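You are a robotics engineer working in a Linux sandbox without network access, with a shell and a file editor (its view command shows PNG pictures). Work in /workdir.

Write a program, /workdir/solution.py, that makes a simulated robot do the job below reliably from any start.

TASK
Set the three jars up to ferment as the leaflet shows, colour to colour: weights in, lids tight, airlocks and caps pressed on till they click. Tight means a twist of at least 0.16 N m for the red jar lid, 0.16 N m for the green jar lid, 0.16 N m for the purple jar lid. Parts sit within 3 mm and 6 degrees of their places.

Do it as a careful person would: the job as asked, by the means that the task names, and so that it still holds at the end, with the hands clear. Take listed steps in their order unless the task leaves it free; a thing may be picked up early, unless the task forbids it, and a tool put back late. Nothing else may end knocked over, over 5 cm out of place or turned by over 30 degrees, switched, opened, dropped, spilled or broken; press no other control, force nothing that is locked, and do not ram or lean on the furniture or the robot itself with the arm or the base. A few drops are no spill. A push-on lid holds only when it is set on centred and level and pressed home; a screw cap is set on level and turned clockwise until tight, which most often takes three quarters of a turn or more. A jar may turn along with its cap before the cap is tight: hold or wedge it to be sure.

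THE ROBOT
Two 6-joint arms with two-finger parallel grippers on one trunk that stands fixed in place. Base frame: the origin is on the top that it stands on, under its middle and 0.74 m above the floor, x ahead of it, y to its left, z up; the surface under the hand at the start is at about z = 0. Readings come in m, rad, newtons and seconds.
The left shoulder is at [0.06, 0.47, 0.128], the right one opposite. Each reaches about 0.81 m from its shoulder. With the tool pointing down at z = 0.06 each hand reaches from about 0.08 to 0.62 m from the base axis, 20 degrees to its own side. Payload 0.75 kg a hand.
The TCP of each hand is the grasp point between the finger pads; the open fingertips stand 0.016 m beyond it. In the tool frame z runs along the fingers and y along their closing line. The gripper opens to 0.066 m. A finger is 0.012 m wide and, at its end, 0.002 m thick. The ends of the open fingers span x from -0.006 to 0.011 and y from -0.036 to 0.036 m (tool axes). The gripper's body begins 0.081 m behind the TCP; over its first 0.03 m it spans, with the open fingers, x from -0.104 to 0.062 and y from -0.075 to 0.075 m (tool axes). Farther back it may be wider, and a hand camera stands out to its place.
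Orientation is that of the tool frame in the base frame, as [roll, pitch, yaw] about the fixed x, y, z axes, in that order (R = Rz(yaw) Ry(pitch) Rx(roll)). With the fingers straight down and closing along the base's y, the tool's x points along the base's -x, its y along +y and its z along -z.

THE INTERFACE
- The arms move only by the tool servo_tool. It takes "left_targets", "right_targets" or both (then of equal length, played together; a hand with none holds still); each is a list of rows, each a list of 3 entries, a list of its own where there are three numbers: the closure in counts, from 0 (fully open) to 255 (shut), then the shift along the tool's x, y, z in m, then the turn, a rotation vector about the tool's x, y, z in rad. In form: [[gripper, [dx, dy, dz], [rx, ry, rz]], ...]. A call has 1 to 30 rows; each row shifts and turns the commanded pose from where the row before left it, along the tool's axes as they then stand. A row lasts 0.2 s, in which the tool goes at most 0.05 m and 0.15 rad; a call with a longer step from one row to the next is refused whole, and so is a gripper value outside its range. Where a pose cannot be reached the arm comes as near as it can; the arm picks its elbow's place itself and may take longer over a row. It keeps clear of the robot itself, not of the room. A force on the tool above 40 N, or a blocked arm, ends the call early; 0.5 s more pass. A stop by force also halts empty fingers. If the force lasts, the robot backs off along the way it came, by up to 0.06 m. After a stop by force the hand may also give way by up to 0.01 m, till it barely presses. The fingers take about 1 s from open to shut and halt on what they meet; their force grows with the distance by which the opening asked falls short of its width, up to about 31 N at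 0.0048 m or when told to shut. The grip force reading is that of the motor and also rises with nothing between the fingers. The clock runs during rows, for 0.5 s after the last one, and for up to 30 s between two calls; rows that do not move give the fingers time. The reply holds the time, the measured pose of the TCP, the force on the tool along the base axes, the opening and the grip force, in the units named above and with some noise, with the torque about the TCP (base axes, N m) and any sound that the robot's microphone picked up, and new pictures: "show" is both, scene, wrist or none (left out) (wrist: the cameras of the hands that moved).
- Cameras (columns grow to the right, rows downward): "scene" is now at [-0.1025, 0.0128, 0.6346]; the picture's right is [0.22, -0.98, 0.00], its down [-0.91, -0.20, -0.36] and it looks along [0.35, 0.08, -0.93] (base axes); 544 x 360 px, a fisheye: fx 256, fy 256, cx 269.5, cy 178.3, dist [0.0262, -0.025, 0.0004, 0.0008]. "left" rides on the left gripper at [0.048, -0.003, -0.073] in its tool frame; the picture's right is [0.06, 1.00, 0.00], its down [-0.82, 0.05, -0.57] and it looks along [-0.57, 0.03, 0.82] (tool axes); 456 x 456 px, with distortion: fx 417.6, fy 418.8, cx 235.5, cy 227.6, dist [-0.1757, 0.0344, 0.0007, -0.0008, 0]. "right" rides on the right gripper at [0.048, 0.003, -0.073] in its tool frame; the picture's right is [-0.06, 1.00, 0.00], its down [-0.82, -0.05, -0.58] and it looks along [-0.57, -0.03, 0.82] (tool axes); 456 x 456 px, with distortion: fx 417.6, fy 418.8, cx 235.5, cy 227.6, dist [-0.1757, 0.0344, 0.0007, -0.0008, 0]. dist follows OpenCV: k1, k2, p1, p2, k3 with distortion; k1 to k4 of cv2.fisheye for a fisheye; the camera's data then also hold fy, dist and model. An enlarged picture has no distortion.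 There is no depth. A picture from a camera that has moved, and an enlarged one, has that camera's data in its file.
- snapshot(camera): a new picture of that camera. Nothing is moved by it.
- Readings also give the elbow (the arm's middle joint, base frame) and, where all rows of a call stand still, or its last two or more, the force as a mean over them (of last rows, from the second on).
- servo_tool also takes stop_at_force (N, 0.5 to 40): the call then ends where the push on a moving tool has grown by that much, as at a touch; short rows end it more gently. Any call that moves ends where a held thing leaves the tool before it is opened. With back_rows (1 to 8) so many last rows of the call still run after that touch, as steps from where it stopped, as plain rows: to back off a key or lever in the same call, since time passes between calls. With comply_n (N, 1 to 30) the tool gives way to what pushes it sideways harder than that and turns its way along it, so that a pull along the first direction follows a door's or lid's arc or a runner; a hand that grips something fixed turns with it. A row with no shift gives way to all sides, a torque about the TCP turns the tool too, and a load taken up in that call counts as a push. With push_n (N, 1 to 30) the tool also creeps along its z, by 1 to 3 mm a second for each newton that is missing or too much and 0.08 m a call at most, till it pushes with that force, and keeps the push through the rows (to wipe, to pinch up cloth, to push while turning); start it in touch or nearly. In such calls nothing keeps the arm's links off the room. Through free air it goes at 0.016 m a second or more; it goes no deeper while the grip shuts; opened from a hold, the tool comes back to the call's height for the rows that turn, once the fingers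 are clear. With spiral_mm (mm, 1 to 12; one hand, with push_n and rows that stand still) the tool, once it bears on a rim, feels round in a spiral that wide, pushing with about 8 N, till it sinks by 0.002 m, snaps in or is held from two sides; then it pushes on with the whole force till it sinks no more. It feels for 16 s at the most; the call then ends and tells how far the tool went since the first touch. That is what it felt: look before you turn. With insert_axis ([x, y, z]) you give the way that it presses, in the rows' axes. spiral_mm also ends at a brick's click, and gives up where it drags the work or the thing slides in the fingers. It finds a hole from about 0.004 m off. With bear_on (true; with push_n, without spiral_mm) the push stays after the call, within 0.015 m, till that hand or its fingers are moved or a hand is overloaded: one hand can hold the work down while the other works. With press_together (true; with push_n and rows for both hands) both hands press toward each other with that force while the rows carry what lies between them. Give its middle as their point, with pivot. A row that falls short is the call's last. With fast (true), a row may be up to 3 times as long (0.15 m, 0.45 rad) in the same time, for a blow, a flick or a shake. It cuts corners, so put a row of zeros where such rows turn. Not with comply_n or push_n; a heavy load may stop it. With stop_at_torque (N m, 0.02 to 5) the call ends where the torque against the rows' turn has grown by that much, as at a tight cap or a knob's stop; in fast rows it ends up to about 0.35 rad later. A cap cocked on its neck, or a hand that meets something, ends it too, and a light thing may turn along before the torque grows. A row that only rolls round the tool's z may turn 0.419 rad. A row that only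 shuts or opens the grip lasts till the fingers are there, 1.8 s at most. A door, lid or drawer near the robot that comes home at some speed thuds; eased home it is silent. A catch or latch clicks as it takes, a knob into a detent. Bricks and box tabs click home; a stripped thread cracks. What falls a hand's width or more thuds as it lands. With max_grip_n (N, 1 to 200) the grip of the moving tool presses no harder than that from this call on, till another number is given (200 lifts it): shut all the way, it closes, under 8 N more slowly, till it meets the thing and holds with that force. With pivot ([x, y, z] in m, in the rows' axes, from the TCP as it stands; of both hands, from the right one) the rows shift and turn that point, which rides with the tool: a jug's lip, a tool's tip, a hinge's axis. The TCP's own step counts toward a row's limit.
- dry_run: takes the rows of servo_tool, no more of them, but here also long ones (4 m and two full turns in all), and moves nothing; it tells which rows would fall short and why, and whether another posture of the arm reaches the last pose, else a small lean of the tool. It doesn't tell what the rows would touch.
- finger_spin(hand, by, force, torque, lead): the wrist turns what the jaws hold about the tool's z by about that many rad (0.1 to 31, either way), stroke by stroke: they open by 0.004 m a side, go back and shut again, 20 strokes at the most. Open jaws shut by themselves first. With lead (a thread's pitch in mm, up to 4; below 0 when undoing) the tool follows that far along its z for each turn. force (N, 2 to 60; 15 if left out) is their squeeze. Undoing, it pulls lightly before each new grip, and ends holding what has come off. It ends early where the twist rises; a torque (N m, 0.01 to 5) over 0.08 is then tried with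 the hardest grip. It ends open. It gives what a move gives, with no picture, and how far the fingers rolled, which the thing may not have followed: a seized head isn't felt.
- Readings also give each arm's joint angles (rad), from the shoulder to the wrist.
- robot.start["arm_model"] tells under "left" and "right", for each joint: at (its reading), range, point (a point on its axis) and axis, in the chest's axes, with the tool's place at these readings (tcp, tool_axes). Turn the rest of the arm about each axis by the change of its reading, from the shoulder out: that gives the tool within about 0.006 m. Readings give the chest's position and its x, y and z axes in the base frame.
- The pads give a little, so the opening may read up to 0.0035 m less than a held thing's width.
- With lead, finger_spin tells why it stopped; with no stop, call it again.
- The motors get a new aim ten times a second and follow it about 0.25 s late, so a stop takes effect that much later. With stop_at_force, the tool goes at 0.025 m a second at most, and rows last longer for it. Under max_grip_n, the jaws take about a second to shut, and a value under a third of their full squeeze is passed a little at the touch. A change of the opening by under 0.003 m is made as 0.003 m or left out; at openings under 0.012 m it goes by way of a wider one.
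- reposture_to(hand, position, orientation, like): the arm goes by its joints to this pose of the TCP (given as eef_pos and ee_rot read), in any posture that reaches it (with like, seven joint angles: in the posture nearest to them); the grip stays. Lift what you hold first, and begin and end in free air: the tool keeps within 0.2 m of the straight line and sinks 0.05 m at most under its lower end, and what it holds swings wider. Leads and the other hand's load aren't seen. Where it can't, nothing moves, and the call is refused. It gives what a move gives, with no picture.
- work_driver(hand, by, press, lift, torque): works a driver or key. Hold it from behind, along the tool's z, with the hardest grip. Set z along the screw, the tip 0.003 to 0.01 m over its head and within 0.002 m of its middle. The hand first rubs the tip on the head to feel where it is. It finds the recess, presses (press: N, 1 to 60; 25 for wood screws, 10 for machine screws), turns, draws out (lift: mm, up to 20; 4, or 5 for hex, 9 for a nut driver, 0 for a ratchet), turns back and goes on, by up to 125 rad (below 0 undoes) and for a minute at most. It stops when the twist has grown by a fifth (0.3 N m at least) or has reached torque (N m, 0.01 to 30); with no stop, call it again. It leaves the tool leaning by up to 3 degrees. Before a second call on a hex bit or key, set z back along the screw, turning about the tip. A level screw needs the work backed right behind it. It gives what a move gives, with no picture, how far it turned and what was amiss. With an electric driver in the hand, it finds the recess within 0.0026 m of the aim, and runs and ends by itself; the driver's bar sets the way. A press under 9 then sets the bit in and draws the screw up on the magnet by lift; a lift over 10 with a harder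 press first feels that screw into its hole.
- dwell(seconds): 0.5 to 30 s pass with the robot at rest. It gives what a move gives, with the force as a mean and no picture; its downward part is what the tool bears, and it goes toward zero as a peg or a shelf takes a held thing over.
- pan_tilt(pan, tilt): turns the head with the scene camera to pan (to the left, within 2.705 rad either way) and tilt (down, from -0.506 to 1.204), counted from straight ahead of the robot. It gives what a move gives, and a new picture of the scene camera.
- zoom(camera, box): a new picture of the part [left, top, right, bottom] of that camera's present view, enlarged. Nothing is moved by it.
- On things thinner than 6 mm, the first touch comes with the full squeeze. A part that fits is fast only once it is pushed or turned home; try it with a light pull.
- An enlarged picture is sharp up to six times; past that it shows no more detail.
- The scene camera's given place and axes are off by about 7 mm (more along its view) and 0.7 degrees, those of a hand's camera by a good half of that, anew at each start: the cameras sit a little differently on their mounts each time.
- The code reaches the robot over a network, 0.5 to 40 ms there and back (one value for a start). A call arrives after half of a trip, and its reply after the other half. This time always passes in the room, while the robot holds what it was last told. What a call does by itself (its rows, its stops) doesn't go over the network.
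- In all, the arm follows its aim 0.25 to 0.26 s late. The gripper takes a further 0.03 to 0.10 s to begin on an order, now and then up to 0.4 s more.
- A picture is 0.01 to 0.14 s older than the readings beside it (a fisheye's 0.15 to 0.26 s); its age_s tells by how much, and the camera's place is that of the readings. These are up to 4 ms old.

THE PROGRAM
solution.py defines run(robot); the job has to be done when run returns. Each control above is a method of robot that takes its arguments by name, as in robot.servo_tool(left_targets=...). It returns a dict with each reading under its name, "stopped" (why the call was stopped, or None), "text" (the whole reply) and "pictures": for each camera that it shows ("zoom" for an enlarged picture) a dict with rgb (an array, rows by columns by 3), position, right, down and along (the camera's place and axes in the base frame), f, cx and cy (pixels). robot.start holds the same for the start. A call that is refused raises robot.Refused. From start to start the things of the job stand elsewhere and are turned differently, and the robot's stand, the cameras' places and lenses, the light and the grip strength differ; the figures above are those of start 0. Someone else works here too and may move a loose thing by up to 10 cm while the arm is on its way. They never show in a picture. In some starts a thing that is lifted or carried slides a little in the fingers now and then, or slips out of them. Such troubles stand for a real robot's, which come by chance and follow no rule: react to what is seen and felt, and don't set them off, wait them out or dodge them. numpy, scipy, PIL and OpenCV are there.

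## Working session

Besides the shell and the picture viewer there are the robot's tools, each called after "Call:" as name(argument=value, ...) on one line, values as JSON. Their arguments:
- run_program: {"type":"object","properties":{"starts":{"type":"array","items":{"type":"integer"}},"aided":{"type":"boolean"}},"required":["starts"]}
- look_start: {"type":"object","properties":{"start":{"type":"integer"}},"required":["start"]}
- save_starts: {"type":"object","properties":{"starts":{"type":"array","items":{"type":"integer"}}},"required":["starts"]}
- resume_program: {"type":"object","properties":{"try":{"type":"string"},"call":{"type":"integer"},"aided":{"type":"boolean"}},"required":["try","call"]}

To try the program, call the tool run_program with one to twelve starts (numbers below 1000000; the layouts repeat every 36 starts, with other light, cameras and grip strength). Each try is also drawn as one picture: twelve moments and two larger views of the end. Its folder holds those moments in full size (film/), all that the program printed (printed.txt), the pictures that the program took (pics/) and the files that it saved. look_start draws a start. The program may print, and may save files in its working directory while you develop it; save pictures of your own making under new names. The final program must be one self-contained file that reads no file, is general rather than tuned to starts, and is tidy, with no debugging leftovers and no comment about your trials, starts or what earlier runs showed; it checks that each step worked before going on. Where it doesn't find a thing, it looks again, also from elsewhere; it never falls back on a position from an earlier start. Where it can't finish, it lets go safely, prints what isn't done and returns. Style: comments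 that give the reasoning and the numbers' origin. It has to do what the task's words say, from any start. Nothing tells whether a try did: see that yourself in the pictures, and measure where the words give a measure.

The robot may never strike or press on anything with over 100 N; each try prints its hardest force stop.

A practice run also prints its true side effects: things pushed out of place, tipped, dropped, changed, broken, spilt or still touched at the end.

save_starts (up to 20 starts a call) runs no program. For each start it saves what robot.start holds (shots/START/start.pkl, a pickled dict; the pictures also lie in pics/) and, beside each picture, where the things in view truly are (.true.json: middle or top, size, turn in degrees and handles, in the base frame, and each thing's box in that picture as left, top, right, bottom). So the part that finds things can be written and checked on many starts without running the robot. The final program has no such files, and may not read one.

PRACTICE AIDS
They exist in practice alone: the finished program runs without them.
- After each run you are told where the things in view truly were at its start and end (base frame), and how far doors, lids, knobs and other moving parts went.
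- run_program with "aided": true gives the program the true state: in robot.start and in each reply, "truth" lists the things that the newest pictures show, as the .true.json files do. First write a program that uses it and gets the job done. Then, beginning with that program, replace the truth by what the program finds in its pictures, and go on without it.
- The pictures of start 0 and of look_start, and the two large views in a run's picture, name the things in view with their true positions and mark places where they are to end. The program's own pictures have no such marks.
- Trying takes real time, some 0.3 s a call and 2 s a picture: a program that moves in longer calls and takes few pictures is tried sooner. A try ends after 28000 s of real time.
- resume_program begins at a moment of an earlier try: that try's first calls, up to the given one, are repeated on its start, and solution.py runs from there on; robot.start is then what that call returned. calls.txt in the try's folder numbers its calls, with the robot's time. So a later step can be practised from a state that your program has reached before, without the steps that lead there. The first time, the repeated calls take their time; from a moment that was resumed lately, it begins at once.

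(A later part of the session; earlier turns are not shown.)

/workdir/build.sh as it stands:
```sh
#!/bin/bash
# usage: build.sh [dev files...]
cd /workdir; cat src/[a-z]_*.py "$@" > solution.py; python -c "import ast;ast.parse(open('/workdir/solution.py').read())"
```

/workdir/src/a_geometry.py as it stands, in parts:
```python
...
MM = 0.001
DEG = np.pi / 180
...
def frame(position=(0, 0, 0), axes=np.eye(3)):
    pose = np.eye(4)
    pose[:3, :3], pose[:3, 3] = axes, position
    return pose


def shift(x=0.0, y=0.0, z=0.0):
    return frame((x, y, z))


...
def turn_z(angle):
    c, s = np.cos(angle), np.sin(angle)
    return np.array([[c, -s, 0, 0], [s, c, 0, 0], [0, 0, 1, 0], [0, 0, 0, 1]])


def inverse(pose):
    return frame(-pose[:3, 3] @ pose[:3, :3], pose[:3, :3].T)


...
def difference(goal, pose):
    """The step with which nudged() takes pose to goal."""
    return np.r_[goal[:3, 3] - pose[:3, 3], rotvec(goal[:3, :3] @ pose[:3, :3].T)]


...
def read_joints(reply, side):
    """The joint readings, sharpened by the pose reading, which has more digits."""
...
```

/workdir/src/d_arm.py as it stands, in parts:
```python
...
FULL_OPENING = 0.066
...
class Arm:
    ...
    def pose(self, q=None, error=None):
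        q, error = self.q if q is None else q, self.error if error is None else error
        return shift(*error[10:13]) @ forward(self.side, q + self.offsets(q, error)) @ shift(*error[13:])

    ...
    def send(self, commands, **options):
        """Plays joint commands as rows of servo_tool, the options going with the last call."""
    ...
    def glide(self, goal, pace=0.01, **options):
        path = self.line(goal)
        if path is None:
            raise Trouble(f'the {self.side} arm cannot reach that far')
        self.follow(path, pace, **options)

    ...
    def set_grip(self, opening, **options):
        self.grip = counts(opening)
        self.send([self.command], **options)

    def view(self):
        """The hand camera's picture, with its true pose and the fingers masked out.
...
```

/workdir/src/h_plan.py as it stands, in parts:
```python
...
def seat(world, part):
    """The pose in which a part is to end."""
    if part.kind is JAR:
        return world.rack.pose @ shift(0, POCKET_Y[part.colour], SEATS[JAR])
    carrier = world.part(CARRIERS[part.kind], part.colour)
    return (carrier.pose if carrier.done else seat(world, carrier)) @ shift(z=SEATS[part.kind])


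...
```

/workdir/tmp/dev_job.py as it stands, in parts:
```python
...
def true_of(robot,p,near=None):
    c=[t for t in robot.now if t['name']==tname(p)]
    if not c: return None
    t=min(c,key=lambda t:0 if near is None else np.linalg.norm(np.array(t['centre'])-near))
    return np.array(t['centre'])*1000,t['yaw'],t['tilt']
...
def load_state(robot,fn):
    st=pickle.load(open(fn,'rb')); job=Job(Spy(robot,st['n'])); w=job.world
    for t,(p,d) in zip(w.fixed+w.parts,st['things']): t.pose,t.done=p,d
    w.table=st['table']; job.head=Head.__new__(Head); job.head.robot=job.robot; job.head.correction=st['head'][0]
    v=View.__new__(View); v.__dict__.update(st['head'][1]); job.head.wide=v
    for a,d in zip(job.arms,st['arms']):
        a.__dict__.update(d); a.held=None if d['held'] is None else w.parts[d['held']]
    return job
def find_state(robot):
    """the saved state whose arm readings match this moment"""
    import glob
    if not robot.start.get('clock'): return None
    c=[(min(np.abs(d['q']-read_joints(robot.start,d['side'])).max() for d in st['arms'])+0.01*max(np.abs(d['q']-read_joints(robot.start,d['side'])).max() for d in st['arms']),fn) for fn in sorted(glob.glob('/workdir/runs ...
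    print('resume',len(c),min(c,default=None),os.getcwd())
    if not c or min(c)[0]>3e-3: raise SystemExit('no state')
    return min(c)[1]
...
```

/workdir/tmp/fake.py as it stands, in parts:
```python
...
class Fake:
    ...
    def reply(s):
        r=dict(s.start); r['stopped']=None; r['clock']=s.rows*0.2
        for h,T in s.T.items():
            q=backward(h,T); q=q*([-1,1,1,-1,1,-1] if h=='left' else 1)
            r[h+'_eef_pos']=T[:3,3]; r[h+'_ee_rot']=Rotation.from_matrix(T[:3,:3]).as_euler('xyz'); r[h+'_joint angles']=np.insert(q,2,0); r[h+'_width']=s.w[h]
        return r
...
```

```bash
cd /workdir && cat src/h_plan.py src/i_hands.py src/k_job.py tmp/dev_job.py tmp/exp2.py
```

```text
# ------------------------------------------------------------------- plans

class Grip:
    """How a kind of part is held (mm and degrees). The point pad of the tool's
    x-z plane lies on the part's axis at one of the heights, and the tool leans
    off that axis by one of the tilts: the first set for fitting the part, both
    for merely moving it. The fingers open by margin more than its width. rise
    is the straight way down to its place, back the way on which the fingers
    clear it, mass its weight in kg."""

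    def __init__(self, width, margin, pad, heights, tilts, more_tilts, rise, back, mass):
        self.width, self.opening, self.rise, self.back = np.array([width, width + margin, rise, back]) * MM
        self.mass = mass
        self.pad, self.heights, self.tilts, self.more_tilts = np.array(pad) * MM, heights, tilts, more_tilts

    def holds(self, fitting):
        """The part's pose in the tool's frame for each way to hold it, with a cost."""
        tilts = self.tilts + (() if fitting else self.more_tilts)
        for (i, height), (k, tilt) in itertools.product(enumerate(self.heights), enumerate(tilts)):
            # A leaning fingertip dips by its half width; low grips make up for that.
            height = height * MM + (height < 20) * 5 * MM * abs(np.sin(tilt * DEG))
            tool = shift(z=height) @ turn_y(np.pi - tilt * DEG) @ shift(-self.pad[0], 0, -self.pad[1])
            yield 0.3 * i + 0.12 * k, inverse(tool)


LEANS = (12, -12, 24, -24, 36)
GRIPS = {JAR: Grip(56, 10, (2.5, 0), (70,), (0, *LEANS), (), 38, 60, 0.25),
         WEIGHT: Grip(14, 14, (3, 10.5), (16.5,), (0,), LEANS, 28, 24, 0.03),
         LID: Grip(55, 11, (0, 10), (8.5,), (0,), LEANS, 18, 22, 0.01),
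         AIRLOCK: Grip(31.6, 13, (3, 6), (50,), (-45, -52, -38, -60, 60, 45, 0, 20), (-90, -75, 75), 16, 40, 0.02),
         CAP: Grip(37.8, 13, (3, 12), (6.5,), (0, *LEANS), (), 18, 20, 0.005)}
# How high each part's origin lies over that of the one that carries it.
SEATS = {JAR: 10 * MM, WEIGHT: 81 * MM, LID: 97 * MM, AIRLOCK: 11.2 * MM, CAP: 71 * MM}
CARRIERS = {WEIGHT: JAR, LID: JAR, AIRLOCK: LID, CAP: AIRLOCK}


def seat(world, part):
    """The pose in which a part is to end."""
    if part.kind is JAR:
        return world.rack.pose @ shift(0, POCKET_Y[part.colour], SEATS[JAR])
    carrier = world.part(CARRIERS[part.kind], part.colour)
    return (carrier.pose if carrier.done else seat(world, carrier)) @ shift(z=SEATS[part.kind])


def strain(q):
    """Grows as the elbow or the wrist straightens and as the rolls near their ends."""
    return (np.exp((JOINT_LOW[2] - q[2]) / 0.2) + np.exp((JOINT_LOW[4] - q[4]) / 0.25)
            + 0.3 * (q[3] / 1.2) ** 2 + 0.4 * (q[5] / 2.9) ** 4)


def look_offset(kind, in_hand):
    """From the gripping pose back to one where the camera has the whole part in
    view: it sees from 6 to 64 degrees off the fingers' direction."""
    back = 0.09 if kind is JAR else 0.055
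    x, _, z = apply(in_hand, kind.middle) - CAMERA[:3, 3]
    return shift(max(x + (z + back) * np.tan(24 * DEG), 0), 0, -back)


def stance(world, arm, part, pose, in_hand, placing, near=None):
    """The best tool pose that holds the part so while it has this pose, turned
    about its axis as suits. The hand must also be able to rise from there and to
    draw back along its fingers. Returns the cost and the tool's pose."""
    grip, found = GRIPS[part.kind], []
    seated = placing and np.linalg.norm(pose[:3, 3] - seat(world, part)[:3, 3]) < 0.02
    rise = grip.rise if seated else 0.012
    back = shift(z=-grip.back)
    last = shift(z=-grip.back / 2) if placing else look_offset(part.kind, in_hand)
    points, _ = hand_points(grip.opening)
    floor = min(apply(pose, part.kind.skin)[:, 2].min(), 0) + 1.5 * MM
    for turn in np.arange(0, 360, 90 if part.kind is JAR else 15) * DEG:
        tool = pose @ turn_z(turn) @ inverse(in_hand)
        if tool[2, 2] < -0.35 and apply(tool, points)[:, 2].min() > floor:
            joints = [arm.joints_for(p) for p in (tool, shift(z=rise) @ tool, tool @ back, tool @ last)]
            if all(q is not None for q in joints) and np.ptp(joints, axis=0).max() < 1:
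                found.append((tool, joints))
    if not found:
        return np.inf, None
    skip = [p for p in world.parts if p is part or (seated and p.done and p.colour == part.colour)]
    rooms = world.clearance(arm, [q for _, joints in found for q in joints], grip.opening, skip=skip, table=0.05)
    costs = []
    for (tool, joints), room in zip(found, rooms.reshape(-1, 4).min(1)):
        cost = 4 * np.exp(-room / 0.006) + max(strain(q) for q in joints) + 2 * abs(tool[2, 1])
        costs.append(np.inf if room < 1.5 * MM else cost + (0 if near is None else np.abs(joints[0] - near).max()))
    return min(costs), found[np.argmin(costs)][0]


def plan(world, arms, part, start, goal, fitting):
    """The best way to bring a part from one pose to another in one go: its cost,
    the arm and the hold. Without a goal, just the best way to pick it up."""
    best = (np.inf, None, None)
    for arm in arms:
        for cost, in_hand in GRIPS[part.kind].holds(fitting):
            if cost < best[0] and goal is not None:
                cost += stance(world, arm, part, goal, in_hand, True)[0]
            if cost < best[0]:
                cost += stance(world, arm, part, start, in_hand, False)[0]
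            if cost < best[0]:
                best = (cost, arm, in_hand)
    return best


def later(world, part):
    """The world as it will be when the part's turn has come."""
    future = copy.copy(world)
    future.parts = [p if p is part else copy.copy(p) for p in world.parts]
    for other in future.parts:
        if KINDS.index(other.kind) < KINDS.index(part.kind) and not other.done:
            other.pose, other.done = seat(future, other), True
    return future


def free_spot(world, arms, part):
    """A place on the table to which the part can be brought, and from which it
    can be fitted in one go when its turn comes."""
    future, goal = later(world, part), seat(world, part)
    able = [arm for arm in arms if any(stance(future, arm, part, goal, in_hand, True)[0] < np.inf
                                       for _, in_hand in GRIPS[part.kind].holds(True))]
    spots = grid(np.arange(0.1, 0.5, 0.02), np.arange(-0.46, 0.47, 0.02), [0.01])
    room = np.minimum(world.distance(spots, [part]), future.distance(spots + EZ * 0.08, [part]))
    room -= 0.02 * (part.kind is AIRLOCK)
    far = np.min([np.linalg.norm((spots - SHOULDER[arm.side])[:, :2], axis=1) for arm in able], 0, initial=1)
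    # Behind the rack the jars would hide it from the head.
    hidden = (spots[:, 0] > goal[0, 3]) & (np.abs(spots[:, 1] - world.rack.pose[1, 3]) < 0.22)
    merit = 4 * np.minimum(room, 0.07) - np.linalg.norm(spots - part.middle, axis=1) - 0.15 * hidden - 2 * np.maximum(far - 0.5, 0)
    best, tried = (np.inf, None), []
    for spot in spots[np.argsort(-merit)][((room > 0.04) & (far < 0.58))[np.argsort(-merit)]] * [1, 1, 0]:
        if any(np.linalg.norm(spot - other) < 0.035 for other in tried):
            continue
        tried.append(spot)
        away = np.arctan2(*(SHOULDER[able[0].side] - spot)[1::-1])
        attitudes = ([lying(away + turn * DEG) for turn in (0, 40, -40, 90, -90, 180)] if part.kind is AIRLOCK
                     else [turn_z(away)])
        for pose in (frame(spot) @ attitude for attitude in attitudes):
            cost = plan(future, able, part, pose, goal, True)[0]
            if cost < min(best[0], EASY):
                cost += plan(world, arms, part, part.pose, pose, False)[0]
                best = min(best, (cost, pose), key=lambda c: c[0])
        if best[0] < 1.5 + 0.5 * len(tried) or len(tried) > 25:
            break
    if best[1] is None:
        raise Trouble(f'there is no way to bring the {part} nearer')
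    return best[1]


# The cost of a plan above which a detour by the table is worth trying.
EASY = 4.5


# ------------------------------------------------------ picking and placing

# An airlock lies flat, across a cap, or with one end up on something: pitch in
# degrees and height of its middle in mm.
AIRLOCK_LEANS = ((0, 16), (0, 30), (-15, 25), (19, 19))


def fitness(views, part, pose):
    return np.mean([contrast(view, part, pose, np.zeros((1, 3)), view.hidden)[0] for view in views])


def sight(world, views, part):
    """The part's pose by the hand's camera: near where it should be, or else as
    far off as someone may have moved it."""
    view, kind = views[-1], part.kind
    hidden = view.hidden.copy()
    for other in world.parts:
        if other is not part and other.pose is not None and other.channel == part.channel and kind is WEIGHT:
            blank(view, hidden, other)
    spread = resting(kind, 3 * MM)
    if kind is AIRLOCK:
        spread[2:5] = 6 * MM, 6 * DEG, 6 * DEG
    for radius in (0.025, 0.13):
        starts = [search(view, part, world, hidden, apply(part.pose, kind.spot), radius, lean)[0]
                  for lean in AIRLOCK_LEANS[:4 if kind is AIRLOCK else 1]]
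        fits = [refine(views, part, start, spread, world, 3 * MM) for start in starts + [part.pose] if start is not None]
        pose, score = highest((pose, min(fitness(views, part, pose), 0.25 + share)) for pose, share in fits)
        if score > 0.55:
            return pose
    raise Lost(f'the {part} is not where it was')


def grounded(kind, pose):
    """A part that is seen a little above or below the table lies on it: the rest is the arm's error."""
    gap = apply(pose, kind.skin)[:, 2].min()
    return shift(z=-gap) @ pose if gap < 6 * MM else pose


def approach(world, arm, part, in_hand):
    """Brings the open hand in front of the part, looking until it is lined up. Returns the tool's pose for the grip."""
    kind, back = part.kind, look_offset(part.kind, in_hand)
    tool = stance(world, arm, part, part.pose, in_hand, False)[1]
    arm.grip = 0
    for _ in range(3):
        views = []
        for aside in ((0.035, -0.035, 0) if kind is AIRLOCK else (0,)):
            q = arm.joints_for(tool @ back @ shift(0, aside, -abs(aside) / 2))
            if not aside or (not views and q is not None and world.clearance(arm, [q], FULL_OPENING)[0] > 0.008):
                travel(world, arm, q)
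                views.append(arm.view())
        seen = sight(world, views, part)
        part.pose = grounded(kind, seen)
        tool = stance(world, arm, part, part.pose, in_hand, False, arm.q)[1]
        if tool is None:
            raise Trouble(f'the {part} needs another grip')
        miss = difference(tool @ back, arm.pose())
        if np.linalg.norm(miss[:3]) < 0.02 and np.linalg.norm(miss[3:]) < 20 * DEG:
            return seen @ inverse(part.pose) @ tool
    raise Trouble(f'the {part} seems to be somewhere else at each look')


def check_hold(arm):
    """Sees how the part really sits between the fingers."""
    part, grip = arm.held, GRIPS[arm.held.kind]
    view = arm.view()
    if not -5 * MM < arm.opening - grip.width < 2.5 * MM:
        raise Lost(f'the {part} is not in the fingers')
    view.pose = view.mount
    spread = np.array([3 * MM, 0.3 * MM, 2 * MM, 0.5 * DEG, 4 * DEG, 0.5 * DEG])
    starts = [nudged(arm.in_hand, np.array([x * MM, 0, z * MM, 0, 0, 0])) for x, z in ((0, 0), (4, 0), (-4, 0), (0, 4))]
    pose, share = highest(refine([view], part, start, spread, start=3 * MM) for start in starts)
    arm.seen = (view, pose, share)
    if share > 0.4:
        arm.in_hand = pose
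    return share


def pick(world, arm, part, in_hand):
    grip = GRIPS[part.kind]
    tool = approach(world, arm, part, in_hand)
    arm.grip = counts(grip.opening)
    short = tool @ shift(z=-grip.back)
    arm.glide(short)
    arm.settle(short, 1 * MM, 2 * MM)
    arm.glide(tool, 0.006)
    arm.settle(tool, 0.8 * MM, 1 * MM, 2)
    arm.set_grip(0)
    arm.held, arm.in_hand, arm.load = part, inverse(arm.pose()) @ tool @ in_hand, grip.mass
    # The fingers centre the part and square it.
    arm.in_hand = frame(arm.in_hand[:3, 3] * [1, 0, 1], in_hand[:3, :3])
    part.pose = None
    arm.glide(shift(z=0.012) @ tool, 0.006)
    check_hold(arm)


def let_go(arm, pose, opening=None):
    """Opens the fingers and draws back along them."""
    part = arm.held
    arm.set_grip(opening or GRIPS[part.kind].opening)
    part.pose, arm.held, arm.load = pose, None, 0.0
    start = arm.pose()
    for back in np.array([1.2, 1, 0.7, 0.4]) * GRIPS[part.kind].back:
        path = arm.line(start @ shift(z=-back))
        if path is not None:
            return arm.follow(path, 0.008)


def hover(world, arm, goal, rise):
    """Carries the part to that far over its goal. Returns the part's pose at the goal, turned as it is held."""
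    part = arm.held
    tool = stance(world, arm, part, goal, arm.in_hand, True)[1]
    if tool is None:
        raise Trouble(f'the {part} cannot be placed as it is held')
    goal = tool @ arm.in_hand
    travel(world, arm, arm.joints_for(shift(z=rise) @ tool), pace=0.018 if part.kind is JAR else 0.025)
    check_hold(arm)
    arm.settle(shift(z=rise) @ goal @ inverse(arm.in_hand))
    return goal


def put_down(world, arm, pose):
    goal = hover(world, arm, pose, 0.012)
    arm.glide(shift(z=-1.5 * MM) @ goal @ inverse(arm.in_hand), 0.003, learn=False)
    let_go(arm, goal)


# ----------------------------------------------------------------- the job

class Job:
    def __init__(self, robot):
        self.robot, self.world = robot, World()
        self.arms = [Arm(robot, side) for side in SHOULDER]

    def use(self, arm=None):
        """Only one arm is ever over the table."""
        for other in self.arms:
            if other is not arm:
                park(self.world, other)

    def look_over(self, view=None):
        world = self.world
        self.use()
        loose = [part for part in world.parts if not part.done]
        survey(view or self.head.map(), world, [world.block, *loose])
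        # The weights are alike: each jar gets the one that lies most to its side.
        weights = [part for part in loose if part.kind is WEIGHT and part.pose is not None]
        for part, pose in zip(weights, sorted((part.pose for part in weights), key=lambda p: -p[1, 3])):
            part.pose = pose

    def prepare(self):
        world = self.world
        self.use()
        self.head = Head(self.robot)
        view = self.head.map()
        self.head.find_rack(view, world)
        find_table(view, world)
        world.leaflet.pose, _ = find_leaflet(view)
        self.look_over(view)
        for arm in self.arms:
            self.use(arm)
            calibrate(world, arm)

    def move_aside(self, part):
        world = self.world
        spot = free_spot(world, self.arms, part)
        _, arm, in_hand = plan(world, self.arms, part, part.pose, spot, False)
        self.use(arm)
        pick(world, arm, part, in_hand)
        put_down(world, arm, spot)

    def fetch(self, part):
        """Returns the arm that then holds the part in a way in which it can be fitted."""
        world = self.world
        cost, arm, in_hand = plan(world, self.arms, part, part.pose, seat(world, part), True)
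        if cost > EASY:
            self.move_aside(part)
            cost, arm, in_hand = plan(world, self.arms, part, part.pose, seat(world, part), True)
        self.use(arm)
        pick(world, arm, part, in_hand)
        return arm

    def turn_order(self, kind):
        """The pockets far from the parts first, so that nothing has to pass over a finished one."""
        parts = [part for part in self.world.parts if part.kind is kind]
        return parts[::-1] if kind in (JAR, WEIGHT) else parts


import pickle,time,os,traceback
np.set_printoptions(precision=1,suppress=True,linewidth=200)
class Spy:
    """counts calls, keeps the newest truth"""
    def __init__(s,robot,n=0):
        s.r=robot; s.n=n; s.start=robot.start; s.Refused=robot.Refused; s.truth={}; s.last=robot.start; s.keep(robot.start)
    def keep(s,r):
        s.last=r
        s.now=r.get('truth') or []
        for t in s.now: s.truth[t['name']]=t
    def __getattr__(s,k):
        if k.startswith('__'): raise AttributeError(k)
        def f(**a):
            s.n+=1
            r=getattr(s.r,k)(**a); s.keep(r); return r
        return f
NAMES={(JAR,'red'):'jar of peppers',(JAR,'green'):'jar of pickles',(JAR,'purple'):'jar of beets'}
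def tname(p): return NAMES.get((p.kind,p.colour)) or {WEIGHT:'glass weight',LID:p.colour+' jar lid',AIRLOCK:p.colour+' airlock',CAP:p.colour+' airlock cap'}[p.kind]
def true_of(robot,p,near=None):
    c=[t for t in robot.now if t['name']==tname(p)]
    if not c: return None
    t=min(c,key=lambda t:0 if near is None else np.linalg.norm(np.array(t['centre'])-near))
    return np.array(t['centre'])*1000,t['yaw'],t['tilt']
def pack(v): return v.__dict__|{'channels':{},'rgb':v.rgb.astype(np.float16),'hidden':v.hidden.astype(np.uint8)}
def save_state(job,tag):
    w=job.world
    st=dict(n=job.robot.n,things=[(t.pose,t.done) for t in w.fixed+w.parts],table=w.table,head=(job.head.correction,job.head.wide.__dict__|{'rgb':None,'hidden':None,'channels':{}}),
      arms=[{k:(w.parts.index(v) if k=='held' and v else v) for k,v in a.__dict__.items() if k not in('robot','reply','seen')} for a in job.arms])
    pickle.dump(st,open(f'state_{job.robot.n}.pkl','wb')); print(f'== {tag} call {job.robot.n} t={job.robot.last.get("clock")}')
def load_state(robot,fn):
    st=pickle.load(open(fn,'rb')); job=Job(Spy(robot,st['n'])); w=job.world
    for t,(p,d) in zip(w.fixed+w.parts,st['things']): t.pose,t.done=p,d
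    w.table=st['table']; job.head=Head.__new__(Head); job.head.robot=job.robot; job.head.correction=st['head'][0]
    v=View.__new__(View); v.__dict__.update(st['head'][1]); job.head.wide=v
    for a,d in zip(job.arms,st['arms']):
        a.__dict__.update(d); a.held=None if d['held'] is None else w.parts[d['held']]
    return job
def find_state(robot):
    """the saved state whose arm readings match this moment"""
    import glob
    if not robot.start.get('clock'): return None
    c=[(min(np.abs(d['q']-read_joints(robot.start,d['side'])).max() for d in st['arms'])+0.01*max(np.abs(d['q']-read_joints(robot.start,d['side'])).max() for d in st['arms']),fn) for fn in sorted(glob.glob('/workdir/runs/*/state_*.pkl'))[-400:] for st in [pickle.load(open(fn,'rb'))]]
    print('resume',len(c),min(c,default=None),os.getcwd())
    if not c or min(c)[0]>3e-3: raise SystemExit('no state')
    return min(c)[1]
SHOTS=[]
def shot(tag,view,sets=()):
    im=np.clip(view.rgb*200,0,255).astype(np.uint8)[...,::-1].copy()
    for kind,pose,col in sets:
        for p in view.project(placed(kind.edges(apply(inverse(pose),view.eye)),pose)[:,:3]):
            if np.all(np.abs(p)<5000): cv2.circle(im,tuple(np.round(p*4).astype(int)),3,col,-1,cv2.LINE_AA,2)
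    cv2.putText(im,tag,(3,14),0,0.5,(255,0,0)); cv2.imwrite('s%03d.png'%len(SHOTS),im)
    pickle.dump((tag,pack(view),[(k.name,p) for k,p,_ in sets]),open('s%03d.pkl'%len(SHOTS),'wb')); SHOTS.append(tag)
_ch=check_hold
def check_hold(arm):
    before=arm.in_hand; r=_ch(arm); v,pose,share=arm.seen; d=difference(pose,before)
    print('  hold',arm.held,'w=%.1f'%(arm.opening/MM),'share %.2f'%share,d[:3]/MM,d[3:]/DEG); shot(f'hold {arm.held}',v,[(arm.held.kind,pose,(0,0,255))]); return r
_si=sight
def sight(world,views,part):
    try: pose=_si(world,views,part)
    except Trouble: shot(f'LOST {part}',views[-1],[(part.kind,part.pose,(0,0,255))]); raise
    print('  sight',part,(apply(pose,part.kind.middle)-part.middle)/MM); shot(f'sight {part}',views[-1],[(part.kind,pose,(0,0,255))]); return pose
def state(a,tag,goal=None):
    r=a.reply; s=a.side; o='' if goal is None else 'off %s %s'%(difference(a.pose()@a.in_hand,goal)[:3]/MM,difference(a.pose()@a.in_hand,goal)[3:]/DEG)
    snd=[l for l in r['text'].splitlines() if 'sound' in l.lower() or 'click' in l.lower()]
    print('  ',tag,o,'F',np.array(r[s+'_contact_force']),'w %.1f'%(r[s+'_width']/MM),r['stopped'] or '',snd or '')

def run(robot):
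    try: experiment(robot)
    except Exception as e: print('CRASH',repr(e),' < '.join(f'{f.name}:{f.lineno}' for f in traceback.extract_tb(e.__traceback__)[::-1][:6]))
SENDS=[]
_sd=Arm.send
def _send(self,commands,**o):
    try: _sd(self,commands,**o)
    finally:
        r=self.reply; SENDS.append((self.side,self.anchored,self.command.copy(),self.q.copy(),np.r_[r[self.side+'_contact_force'],r[self.side+'_wrist_torque']],self.robot.n))
        pickle.dump(SENDS,open('sends.pkl','wb'))
Arm.send=_send
def extra(r): return [l for l in r['text'].splitlines() if not l.startswith(('left','right','chest','head','clock','picture'))]
def state(a,tag,goal=None,in_hand=None):
    r=a.reply; s=a.side; d=None if goal is None else difference(a.pose()@(a.in_hand if in_hand is None else in_hand),goal)
    print('  ',tag,'' if goal is None else 'off %s %s'%(d[:3]/MM,d[3:]/DEG),'F',np.array(r[s+'_contact_force']).round(),'w %.1f'%(r[s+'_width']/MM),extra(r) or '')
def experiment(robot):
    fn=find_state(robot)
    if fn: job=load_state(robot,fn)
    else:
        job=Job(Spy(robot)); job.prepare()
    w=job.world; R=job.robot
    for kind in (JAR,WEIGHT,LID):
      for p in job.turn_order(kind):
        if p.done: continue
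        save_state(job,str(p))
        a=job.fetch(p); g=GRIPS[kind]
        goal=hover(w,a,seat(w,p),g.rise); state(a,a.side+' hover',goal)
        v=a.view(); print('   true',true_of(R,p,goal[:3,3]),(a.pose()@a.in_hand)[:3,3]/MM); shot('hover',v,[(kind,a.pose()@a.in_hand,(0,255,0))])
        if kind is LID: save_state(job,'hover')
        for h in {JAR:(0.02,-0.002),WEIGHT:(0.016,0.005),LID:(0.01,0.006,0.002,-0.002)}[kind]:
            a.glide(shift(z=h)@goal@inverse(a.in_hand),0.004,learn=False); state(a,'h%d'%(h/MM),goal)
        v=a.view(); shot('down',v); print('   true',true_of(R,p,goal[:3,3]))
        if kind is LID:
            for k in range(3):
                a.call('finger_spin',hand=a.side,by=9,force=15,torque=0.25,lead=3); a.lose_command(); a.grip=0; state(a,'spin',goal)
                v=a.view(); shot('spun',v); print('   true',true_of(R,p,goal[:3,3]),a.reply['clock'])
                break
        let_go(a,goal,None if kind is not WEIGHT else 0.019); p.done=True
        v=a.view(); shot('after',v,[(kind,goal,(0,0,255))]); print('   true',true_of(R,p,goal[:3,3]))
    save_state(job,'end')
```

```bash
cd /workdir && cat runs/021_start14/printed.txt | cut -c1-420 | tail -60; ls runs/021_start14 | head -50; tail -20 runs/021_start14/calls.txt | cut -c1-250
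```

```text
resume 8 (np.float64(0.00027673915048838425), '/workdir/runs/020_start14/state_121.pkl') /workdir/runs/021_start14
== weight for the purple jar call 121 t=230.7
  sight weight for the purple jar [-0.8  0.  -1.3]
  hold weight for the purple jar w=12.4 share 0.86 [ 0.4  0.1 -0.7] [ 0.1 -1.1 -0. ]
  hold weight for the purple jar w=12.2 share 0.81 [ 0.3 -0.5  0.3] [ 0.1  0.4 -0. ]
  sight weight for the purple jar [-1.5  0.9 -1.5]
  hold weight for the purple jar w=12.6 share 0.53 [-0.2 -0.3 -0.2] [-0.1  7.8  0. ]
  hold weight for the purple jar w=12.6 share 0.67 [ 1.2  0.1 -5.9] [-0.3 -2.6  0. ]
   right hover off [-0.4  0.3 27.8] [0.1 0.2 0. ] F [-10. -14.  -5.] w 12.6 
   true (array([ 352., -107.,  119.]), 164.0, 5) [ 339.8 -105.3  112.9]
   h16 off [-0.7  0.1 15.9] [-0.1 -0.1  0. ] F [2. 3. 6.] w 12.6 
   h5 off [-0.4  0.8 14.2] [ 0.4 -0.4 -0.2] F [ 3.  7. 21.] w 12.4 
   true (array([ 352., -106.,  106.]), 163.0, 1)
   true (array([ 352., -106.,  106.]), 162.0, 0)
== weight for the green jar call 163 t=301.5
  sight weight for the green jar [-0.5 -0.1 -2.2]
  hold weight for the green jar w=12.4 share 0.93 [ 0.4 -0.4  0.5] [ 0.2  2.3 -0. ]
  hold weight for the green jar w=12.2 share 0.67 [-0.6  0.1  0.2] [ 0.2 -2.3 -0. ]
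   left hover off [-0.5 -0.6 28.9] [-0.2  0.2  0. ] F [-16.  27.  -9.] w 12.2 
   true (array([349.,   0., 127.]), -167.0, 1) [340.6  -1.2 113.9]
   h16 off [-0.5 -0.6 15.4] [ 0.2  0.2 -0.2] F [ 19. -28.   7.] w 12.2 
   h5 off [ 0.5 -0.5  8. ] [-0.4 -0.1  0. ] F [ 17. -28.   6.] w 12.2 
   true (array([350.,   1., 106.]), -167.0, 1)
   true (array([350.,   1., 106.]), -167.0, 0)
== weight for the red jar call 183 t=333.7
  sight weight for the red jar [-2.7 -1.4 -0.1]
  hold weight for the red jar w=12.6 share 0.57 [ 0.5 -0.4 -0. ] [ 0.   5.8 -0. ]
  hold weight for the red jar w=12.6 share 0.87 [ 1.3 -0.1  0.8] [ 0.5 -3.6 -0. ]
   left hover off [ 0.1  0.4 28.7] [-0.1  0.  -0.2] F [-12.  14.  -7.] w 12.6 
   true (array([349., 106., 133.]), -93.0, 2) [342.2 104.7 120. ]
   h16 off [ 1.5  2.  15.4] [0.  0.1 0.1] F [ 2. -3.  7.] w 12.6 
   h5 off [1.5 2.2 4.2] [ 0.   0.1 -0.1] F [ 2. -3.  6.] w 12.6 
   true (array([350., 108., 108.]), -93.0, 2)
   true (array([351., 107., 106.]), -95.0, 0)
== red lid call 203 t=362.5
  sight red lid [-3.1  2.8  0.1]
  hold red lid w=53.8 share 0.74 [ 0.1 -0.5  0.8] [ 0.4 -2.4  0.1]
  hold red lid w=53.8 share 0.67 [-0.   0.2 -0.1] [ 0.  -0.2  0. ]
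  sight red lid [ 0.6 -2.3  0. ]
  hold red lid w=53.8 share 0.71 [ 0.4 -0.5  0.3] [-0.1  0.  -0. ]
  hold red lid w=53.8 share 0.62 [-0.4  0.   0.1] [ 0.1 -0.2 -0. ]
   left hover off [ 0.4  0.8 18.7] [-0.1  0.1  0. ] F [ 4. -6.  2.] w 53.8 
   true (array([350., 107., 137.]), 69.0, 0) [342.  105.4 125.6]
== hover call 238 t=423.3
   h10 off [-0.1  0.   9.8] [-0.4 -0.2 -0.1] F [ 3. -4.  6.] w 53.8 
   h6 off [ 0.4 -0.4  7.8] [-0.5 -0.3  0.2] F [ 3. -3.  6.] w 53.8 
   h2 off [ 0.1 -0.   5.2] [-0.4 -0.2 -0.1] F [ 4. -6. 13.] w 53.8 
   h-2 off [ 0.6 -0.4  4.9] [-0.5 -0.3 -0.1] F [ 7. -7. 21.] w 53.8 
   true (array([350., 105., 124.]), 68.0, 0)
   spin off [ 1.7  2.6 41. ] [  1.2  -2.8 176.9] F [-10.  11.  -8.] w 66.0 ['stopped: the force on the tool changed by as much as was asked; the commanded pose is now the measured one', 'fingers rolled: 2.793', 'strokes: 2']
   true (array([350., 105., 122.]), -91.0, 0) 455.4
   true (array([350., 105., 122.]), -91.0, 0)
== green lid call 247 t=456.9
CRASH Trouble('no clear way for the left arm') route:1029 < travel:1036 < park:1046 < use:1426 < fetch:1466 < experiment:1568
calls.txt
film
film.png
pics
printed.txt
s000.pkl
s000.png
s001.pkl
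s001.png
s002.pkl
s002.png
s003.pkl
s003.png
s004.pkl
s004.png
s005.pkl
s005.png
s006.pkl
s006.png
s007.pkl
s007.png
s008.pkl
s008.png
s009.pkl
s009.png
s010.pkl
s010.png
s011.pkl
s011.png
s012.pkl
s012.png
s013.pkl
s013.png
s014.pkl
s014.png
s015.pkl
s015.png
s016.pkl
s016.png
s017.pkl
s017.png
s018.pkl
s018.png
s019.pkl
s019.png
s020.pkl
s020.png
s021.pkl
s021.png
s022.pkl
229 412.4 s servo_tool
230 413.7 s servo_tool
231 414.4 s servo_tool
232 418.8 s servo_tool
233 419.5 s servo_tool
234 420.4 s servo_tool
235 421.1 s servo_tool
236 421.8 s servo_tool
237 422.6 s servo_tool
238 423.3 s servo_tool
239 424.6 s servo_tool
240 425.4 s servo_tool
241 426.5 s servo_tool
242 427.8 s servo_tool
243 428.5 s servo_tool
244 454.7 s finger_spin
245 455.4 s servo_tool
246 456.2 s servo_tool
247 456.9 s servo_tool
248 457.9 s reposture_to
```

View /workdir/start0/pics/000_scene.png

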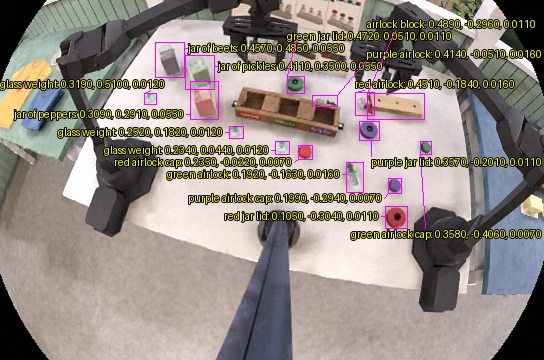

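```bash
cd /workdir && cat > tmp/common2.py <<'EOF'
def extra(r): return [l for l in r['text'].splitlines() if not l.startswith(('left','right','chest','head','clock','picture'))]
def state(a,tag,goal=None,in_hand=None):
    r=a.reply; s=a.side; d=None if goal is None else difference(a.pose()@(a.in_hand if in_hand is None else in_hand),goal)
    print('  ',tag,'' if goal is None else 'off %s %s'%(d[:3]/MM,d[3:]/DEG),'F',np.array(r[s+'_contact_force']).round(),'T',(np.array(r[s+'_wrist_torque'])*100).round(),'lag',((a.command-a.q)*1000).round(),'w %.1f'%(r[s+'_width']/MM),extra(r) or '')
EOF
cat > tmp/exp3.py <<'EOF'
def experiment(robot):
    job=load_state(robot,find_state(robot)); w=job.world; R=job.robot
    a=[a for a in job.arms if a.held][0]; p=a.held
    goal=seat(w,p); cur=a.pose()@a.in_hand
    goal=frame(goal[:3,3],turn_z(np.arctan2(cur[1,0],cur[0,0]))[:3,:3])
    print('q',a.q/DEG)
    for h in (0.01,0.006,0.004):
        a.glide(shift(z=h)@goal@inverse(a.in_hand),0.004,learn=False); state(a,'h%d'%(h/MM),goal)
    v=a.view(); print('   true',true_of(R,p,goal[:3,3]))
    turned=0
    for k in range(30):
        q=a.command.copy(); 
        if q[5]>2.5:
            a.set_grip(FULL_OPENING); q[5]=-2.5; a.send([a.command+(q-a.command)*s for s in np.linspace(0,1,20)[1:]]); state(a,'back',goal); a.set_grip(0); state(a,'shut',goal)
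            q=a.command.copy()
        q[5]+=20*DEG; turned+=20
        try: a.send([a.command+(q-a.command)*s for s in (0.33,0.66,1)],stop_at_torque=0.35,show='wrist')
        except Stopped as e:
            state(a,'STOP %d'%turned,goal); print('   true',true_of(R,p,goal[:3,3])); break
        state(a,'t%d'%turned,goal); print('   true',true_of(R,p,goal[:3,3]))
    print(a.reply['text'])
EOF
./build.sh tmp/dev_job.py tmp/common2.py tmp/exp3.py
```

```text
(no output)
```

Call:
resume_program(try="021_start14", call=238, aided=true)

```text
start 14: the program crashed; ended at 423 s after 0 calls; force stops 0; side effects: ferment red lid is still touched; picture: runs/022_start14/film.png
truly, at the start (base frame, m): jar of peppers middle [0.171, 0.065, 0.055], turned -3.0 degrees; glass weight middle [0.428, 0.072, 0.012], turned 10.0 degrees; jar of pickles middle [0.552, 0.387, 0.055], turned -95.0 degrees; glass weight middle [0.418, 0.26, 0.012], turned -151.0 degrees; jar of beets middle [0.313, 0.256, 0.055], turned 143.0 degrees; glass weight middle [0.177, 0.322, 0.012], turned -168.0 degrees; red jar lid middle [0.157, -0.324, 0.011], turned 60.0 degrees; red airlock middle [0.276, -0.468, 0.016], turned -132.0 degrees; red airlock cap middle [0.25, 0.047, 0.007], turned 94.0 degrees; green jar lid middle [0.216, -0.113, 0.011], turned -167.0 degrees; green airlock middle [0.448, -0.181, 0.016], turned 141.0 degrees; green airlock cap middle [0.296, -0.211, 0.007], turned -105.0 degrees; purple jar lid middle [0.32, -0.321, 0.011], turned -77.0 degrees; purple airlock middle [0.498, -0.304, 0.016], turned -14.0 degrees; purple airlock cap middle [0.235, -0.247, 0.007], turned 81.0 degrees; leaflet middle [0.632, 0.106, 0.133], turned -82.0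 degrees
truly, at the end (base frame, m): jar of peppers middle [0.35, 0.105, 0.065], turned 0.0 degrees; glass weight middle [0.352, -0.107, 0.106], turned 156.0 degrees; jar of pickles middle [0.35, -0.001, 0.065], turned 0.0 degrees; glass weight middle [0.351, 0.001, 0.106], turned -166.0 degrees; jar of beets middle [0.35, -0.105, 0.065], turned -1.0 degrees; glass weight middle [0.351, 0.106, 0.106], turned -93.0 degrees; red jar lid middle [0.35, 0.107, 0.135], turned 68.0 degrees; red airlock middle [0.276, -0.468, 0.016], turned -132.0 degrees; red airlock cap middle [0.25, 0.047, 0.007], turned 94.0 degrees; green jar lid middle [0.216, -0.113, 0.011], turned -167.0 degrees; green airlock middle [0.448, -0.181, 0.016], turned 141.0 degrees; green airlock cap middle [0.296, -0.211, 0.007], turned -105.0 degrees; purple jar lid middle [0.32, -0.321, 0.011], turned -77.0 degrees; purple airlock middle [0.498, -0.304, 0.016], turned -14.0 degrees; purple airlock cap middle [0.235, -0.247, 0.007], turned 81.0 degrees; leaflet middle [0.632, 0.106, 0.133], turned -82.0 degrees
resume 14 (np.float64(0.005215373519172937), '/workdir/runs/021_start14/state_238.pkl') /workdir/runs/022_start14
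no state
```

```bash
cd /workdir && python - <<'EOF'
s=open('tmp/dev_job.py').read()
s=s.replace("""    import glob
    if not robot.start.get('clock'): return None
""","""    import glob
    if not robot.start.get('clock'): return None
    if os.path.exists('/workdir/tmp/resume.txt'):
        fn=open('/workdir/tmp/resume.txt').read().strip()
        print('resume',fn,[np.abs(d['q']-read_joints(robot.start,d['side'])).max().round(4) for d in pickle.load(open(fn,'rb'))['arms']])
        return fn
""")
open('tmp/dev_job.py','w').write(s)
EOF
cat > tmp/res.sh <<'EOF'
#!/bin/bash
# res.sh RUN CALL expfile
cd /workdir; ls runs/$1*/state_$2.pkl | head -1 | sed 's#^#/workdir/#' > tmp/resume.txt; cat tmp/resume.txt; shift; shift
./build.sh tmp/dev_job.py tmp/common2.py "$@"
EOF
chmod +x tmp/res.sh; tmp/res.sh 021 238 tmp/exp3.py
```

```text
/workdir/runs/021_start14/state_238.pkl
```

Call:
resume_program(try="021_start14", call=238, aided=true)

```text
start 14: the program ran to its end; ended at 480 s after 40 calls; force stops 0; side effects: ferment red lid is still touched; picture: runs/023_start14/film.png
truly, at the start (base frame, m): jar of peppers middle [0.171, 0.065, 0.055], turned -3.0 degrees; glass weight middle [0.428, 0.072, 0.012], turned 10.0 degrees; jar of pickles middle [0.552, 0.387, 0.055], turned -95.0 degrees; glass weight middle [0.418, 0.26, 0.012], turned -151.0 degrees; jar of beets middle [0.313, 0.256, 0.055], turned 143.0 degrees; glass weight middle [0.177, 0.322, 0.012], turned -168.0 degrees; red jar lid middle [0.157, -0.324, 0.011], turned 60.0 degrees; red airlock middle [0.276, -0.468, 0.016], turned -132.0 degrees; red airlock cap middle [0.25, 0.047, 0.007], turned 94.0 degrees; green jar lid middle [0.216, -0.113, 0.011],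 turned -167.0 degrees; green airlock middle [0.448, -0.181, 0.016], turned 141.0 degrees; green airlock cap middle [0.296, -0.211, 0.007], turned -105.0 degrees; purple jar lid middle [0.32, -0.321, 0.011], turned -77.0 degrees; purple airlock middle [0.498, -0.304, 0.016], turned -14.0 degrees; purple airlock cap middle [0.235, -0.247, 0.007], turned 81.0 degrees; leaflet middle [0.632, 0.106, 0.133], turned -82.0 degrees
truly, at the end (base frame, m): jar of peppers middle [0.35, 0.105, 0.065], turned 0.0 degrees; glass weight middle [0.352, -0.107, 0.106], turned 156.0 degrees; jar of pickles middle [0.35, -0.001, 0.065], turned 0.0 degrees; glass weight middle [0.351, 0.001, 0.106], turned -166.0 degrees; jar of beets middle [0.35, -0.105, 0.065], turned -1.0 degrees; glass weight middle [0.35, 0.104, 0.106], turned -93.0 degrees; red jar lid middle [0.351, 0.105, 0.118], turned -111.0 degrees; red airlock middle [0.276, -0.468, 0.016], turned -132.0 degrees; red airlock cap middle [0.25, 0.047, 0.007], turned 94.0 degrees; green jar lid middle [0.216, -0.113, 0.011], turned -167.0 degrees; green airlock middle [0.448, -0.181, 0.016], turned 141.0 degrees; green airlock cap middle [0.296, -0.211, 0.007], turned -105.0 degrees; purple jar lid middle [0.32, -0.321, 0.011], turned -77.0 degrees; purple airlock middle [0.498, -0.304, 0.016], turned -14.0 degrees; purple airlock cap middle [0.235, -0.247, 0.007], turned 81.0 degrees; leaflet middle [0.632, 0.106, 0.133], turned -82.0 degrees

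   t440 off [1.2 1.4 0.5] [  -0.5    1.  -143.7] F [ 1. -0. -0.] T [27. 28.  3.] lag [  4. -16. -10.  -1.   5.  11.] w 53.6 
   true (array([350., 104., 119.]), -9.0, 0)
   t460 off [1.7 1.1 0.2] [  -0.6    1.1 -163.6] F [-3.  4. -0.] T [-9.  1. 10.] lag [  4. -16. -11.  -1.   6.  14.] w 53.6 
   true (array([350., 105., 119.]), -29.0, 0)
   back off [ 1.8 -1.1  0.6] [  0.8  -0.7 135.1] F [-3.  4. -1.] T [-21. -18.  -3.] lag [  5. -17.  -8.   0.   6.  -8.] w 65.8 
   shut off [ 2.1 -1.2  0.6] [  0.7  -0.6 135.5] F [-5.  5.  1.] T [-25. -31.   3.] lag [  4. -17.  -8.   1.   7.  -1.] w 54.1 
   t480 off [ 1.2 -1.9  0.6] [  0.8  -0.4 116.1] F [-4.  5.  1.] T [-30.   3.   5.] lag [  5. -17.  -7.   2.   5.  10.] w 54.1 
   true (array([350., 105., 119.]), -47.0, 0)
   t500 off [ 0.7 -2.1  0.4] [ 0.8 -0.2 96. ] F [-6.  5. -0.] T [-36.  -5.   9.] lag [  5. -17.  -8.   3.   5.   8.] w 54.1 
   true (array([351., 105., 118.]), -67.0, 0)
   t520 off [ 0.3 -2.1  0.2] [ 0.8 -0.1 76.2] F [ 2. -3.  5.] T [ 9.  9. 11.] lag [  5. -18.  -7.   3.   4.  10.] w 54.1 
   true (array([351., 105., 118.]), -87.0, 1)
   t540 off [-0.1 -1.6 -0. ] [ 0.8  0.1 57.1] F [-4.  4.  0.] T [-16. -20.  36.] lag [  4. -18.  -7.   4.   2.  25.] w 54.1 
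   true (array([351., 104., 118.]), -106.0, 1)
   STOP 560 off [ 1.3 -0.3 -0.1] [ 0.8 -0.  45.1] F [ 4. -3.  0.] T [11. 24. -3.] lag [  4. -28.  -4.  -1.   3.   2.] w 54.3 ['stopped in row 3 (left hand): the torque grew by the amount asked; the commanded pose is now the measured one']
   true (array([351., 105., 118.]), -111.0, 0)
clock: 480.4
left_eef_pos: [0.3466, 0.1023, 0.13]
left_ee_rot: [-3.089, -0.044, -3.091]
left_contact_force: [3.8, -3.2, 0.1]
left_wrist_torque: [0.11, 0.24, -0.03]
left_width: 0.0543
left_finger_force: 32.6
left_joint angles: [0.88, 0.384, 0.0, 1.37, 0.068, 1.374, 0.916]
left_elbow: [0.1669, 0.3408, 0.384]
right_eef_pos: [0.1997, -0.5372, 0.3306]
right_ee_rot: [3.14, 0.297, 2.69]
right_contact_force: [0.2, 0.5, -1.1]
right_wrist_torque: [0.01, -0.01, -0.02]
right_width: 0.0658
right_finger_force: 0.0
right_joint angles: [-0.452, -0.782, 0.0, 1.873, 0.002, 1.756, -0.002]
right_elbow: [-0.092, -0.396, 0.3831]
left joints allow a turn about the tool's z of: [3.84, -2.094]
chest position: [-0.0001, 0.0002, 0.128]
chest axes: [[1.0, 0.0, -0.0001], [0.0, 1.0, 0.0], [0.0001, 0.0, 1.0]]
head pan, tilt: [0.002, 1.101]
stopped in row 3 (left hand): the torque grew by the amount asked; the commanded pose is now the measured one
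```

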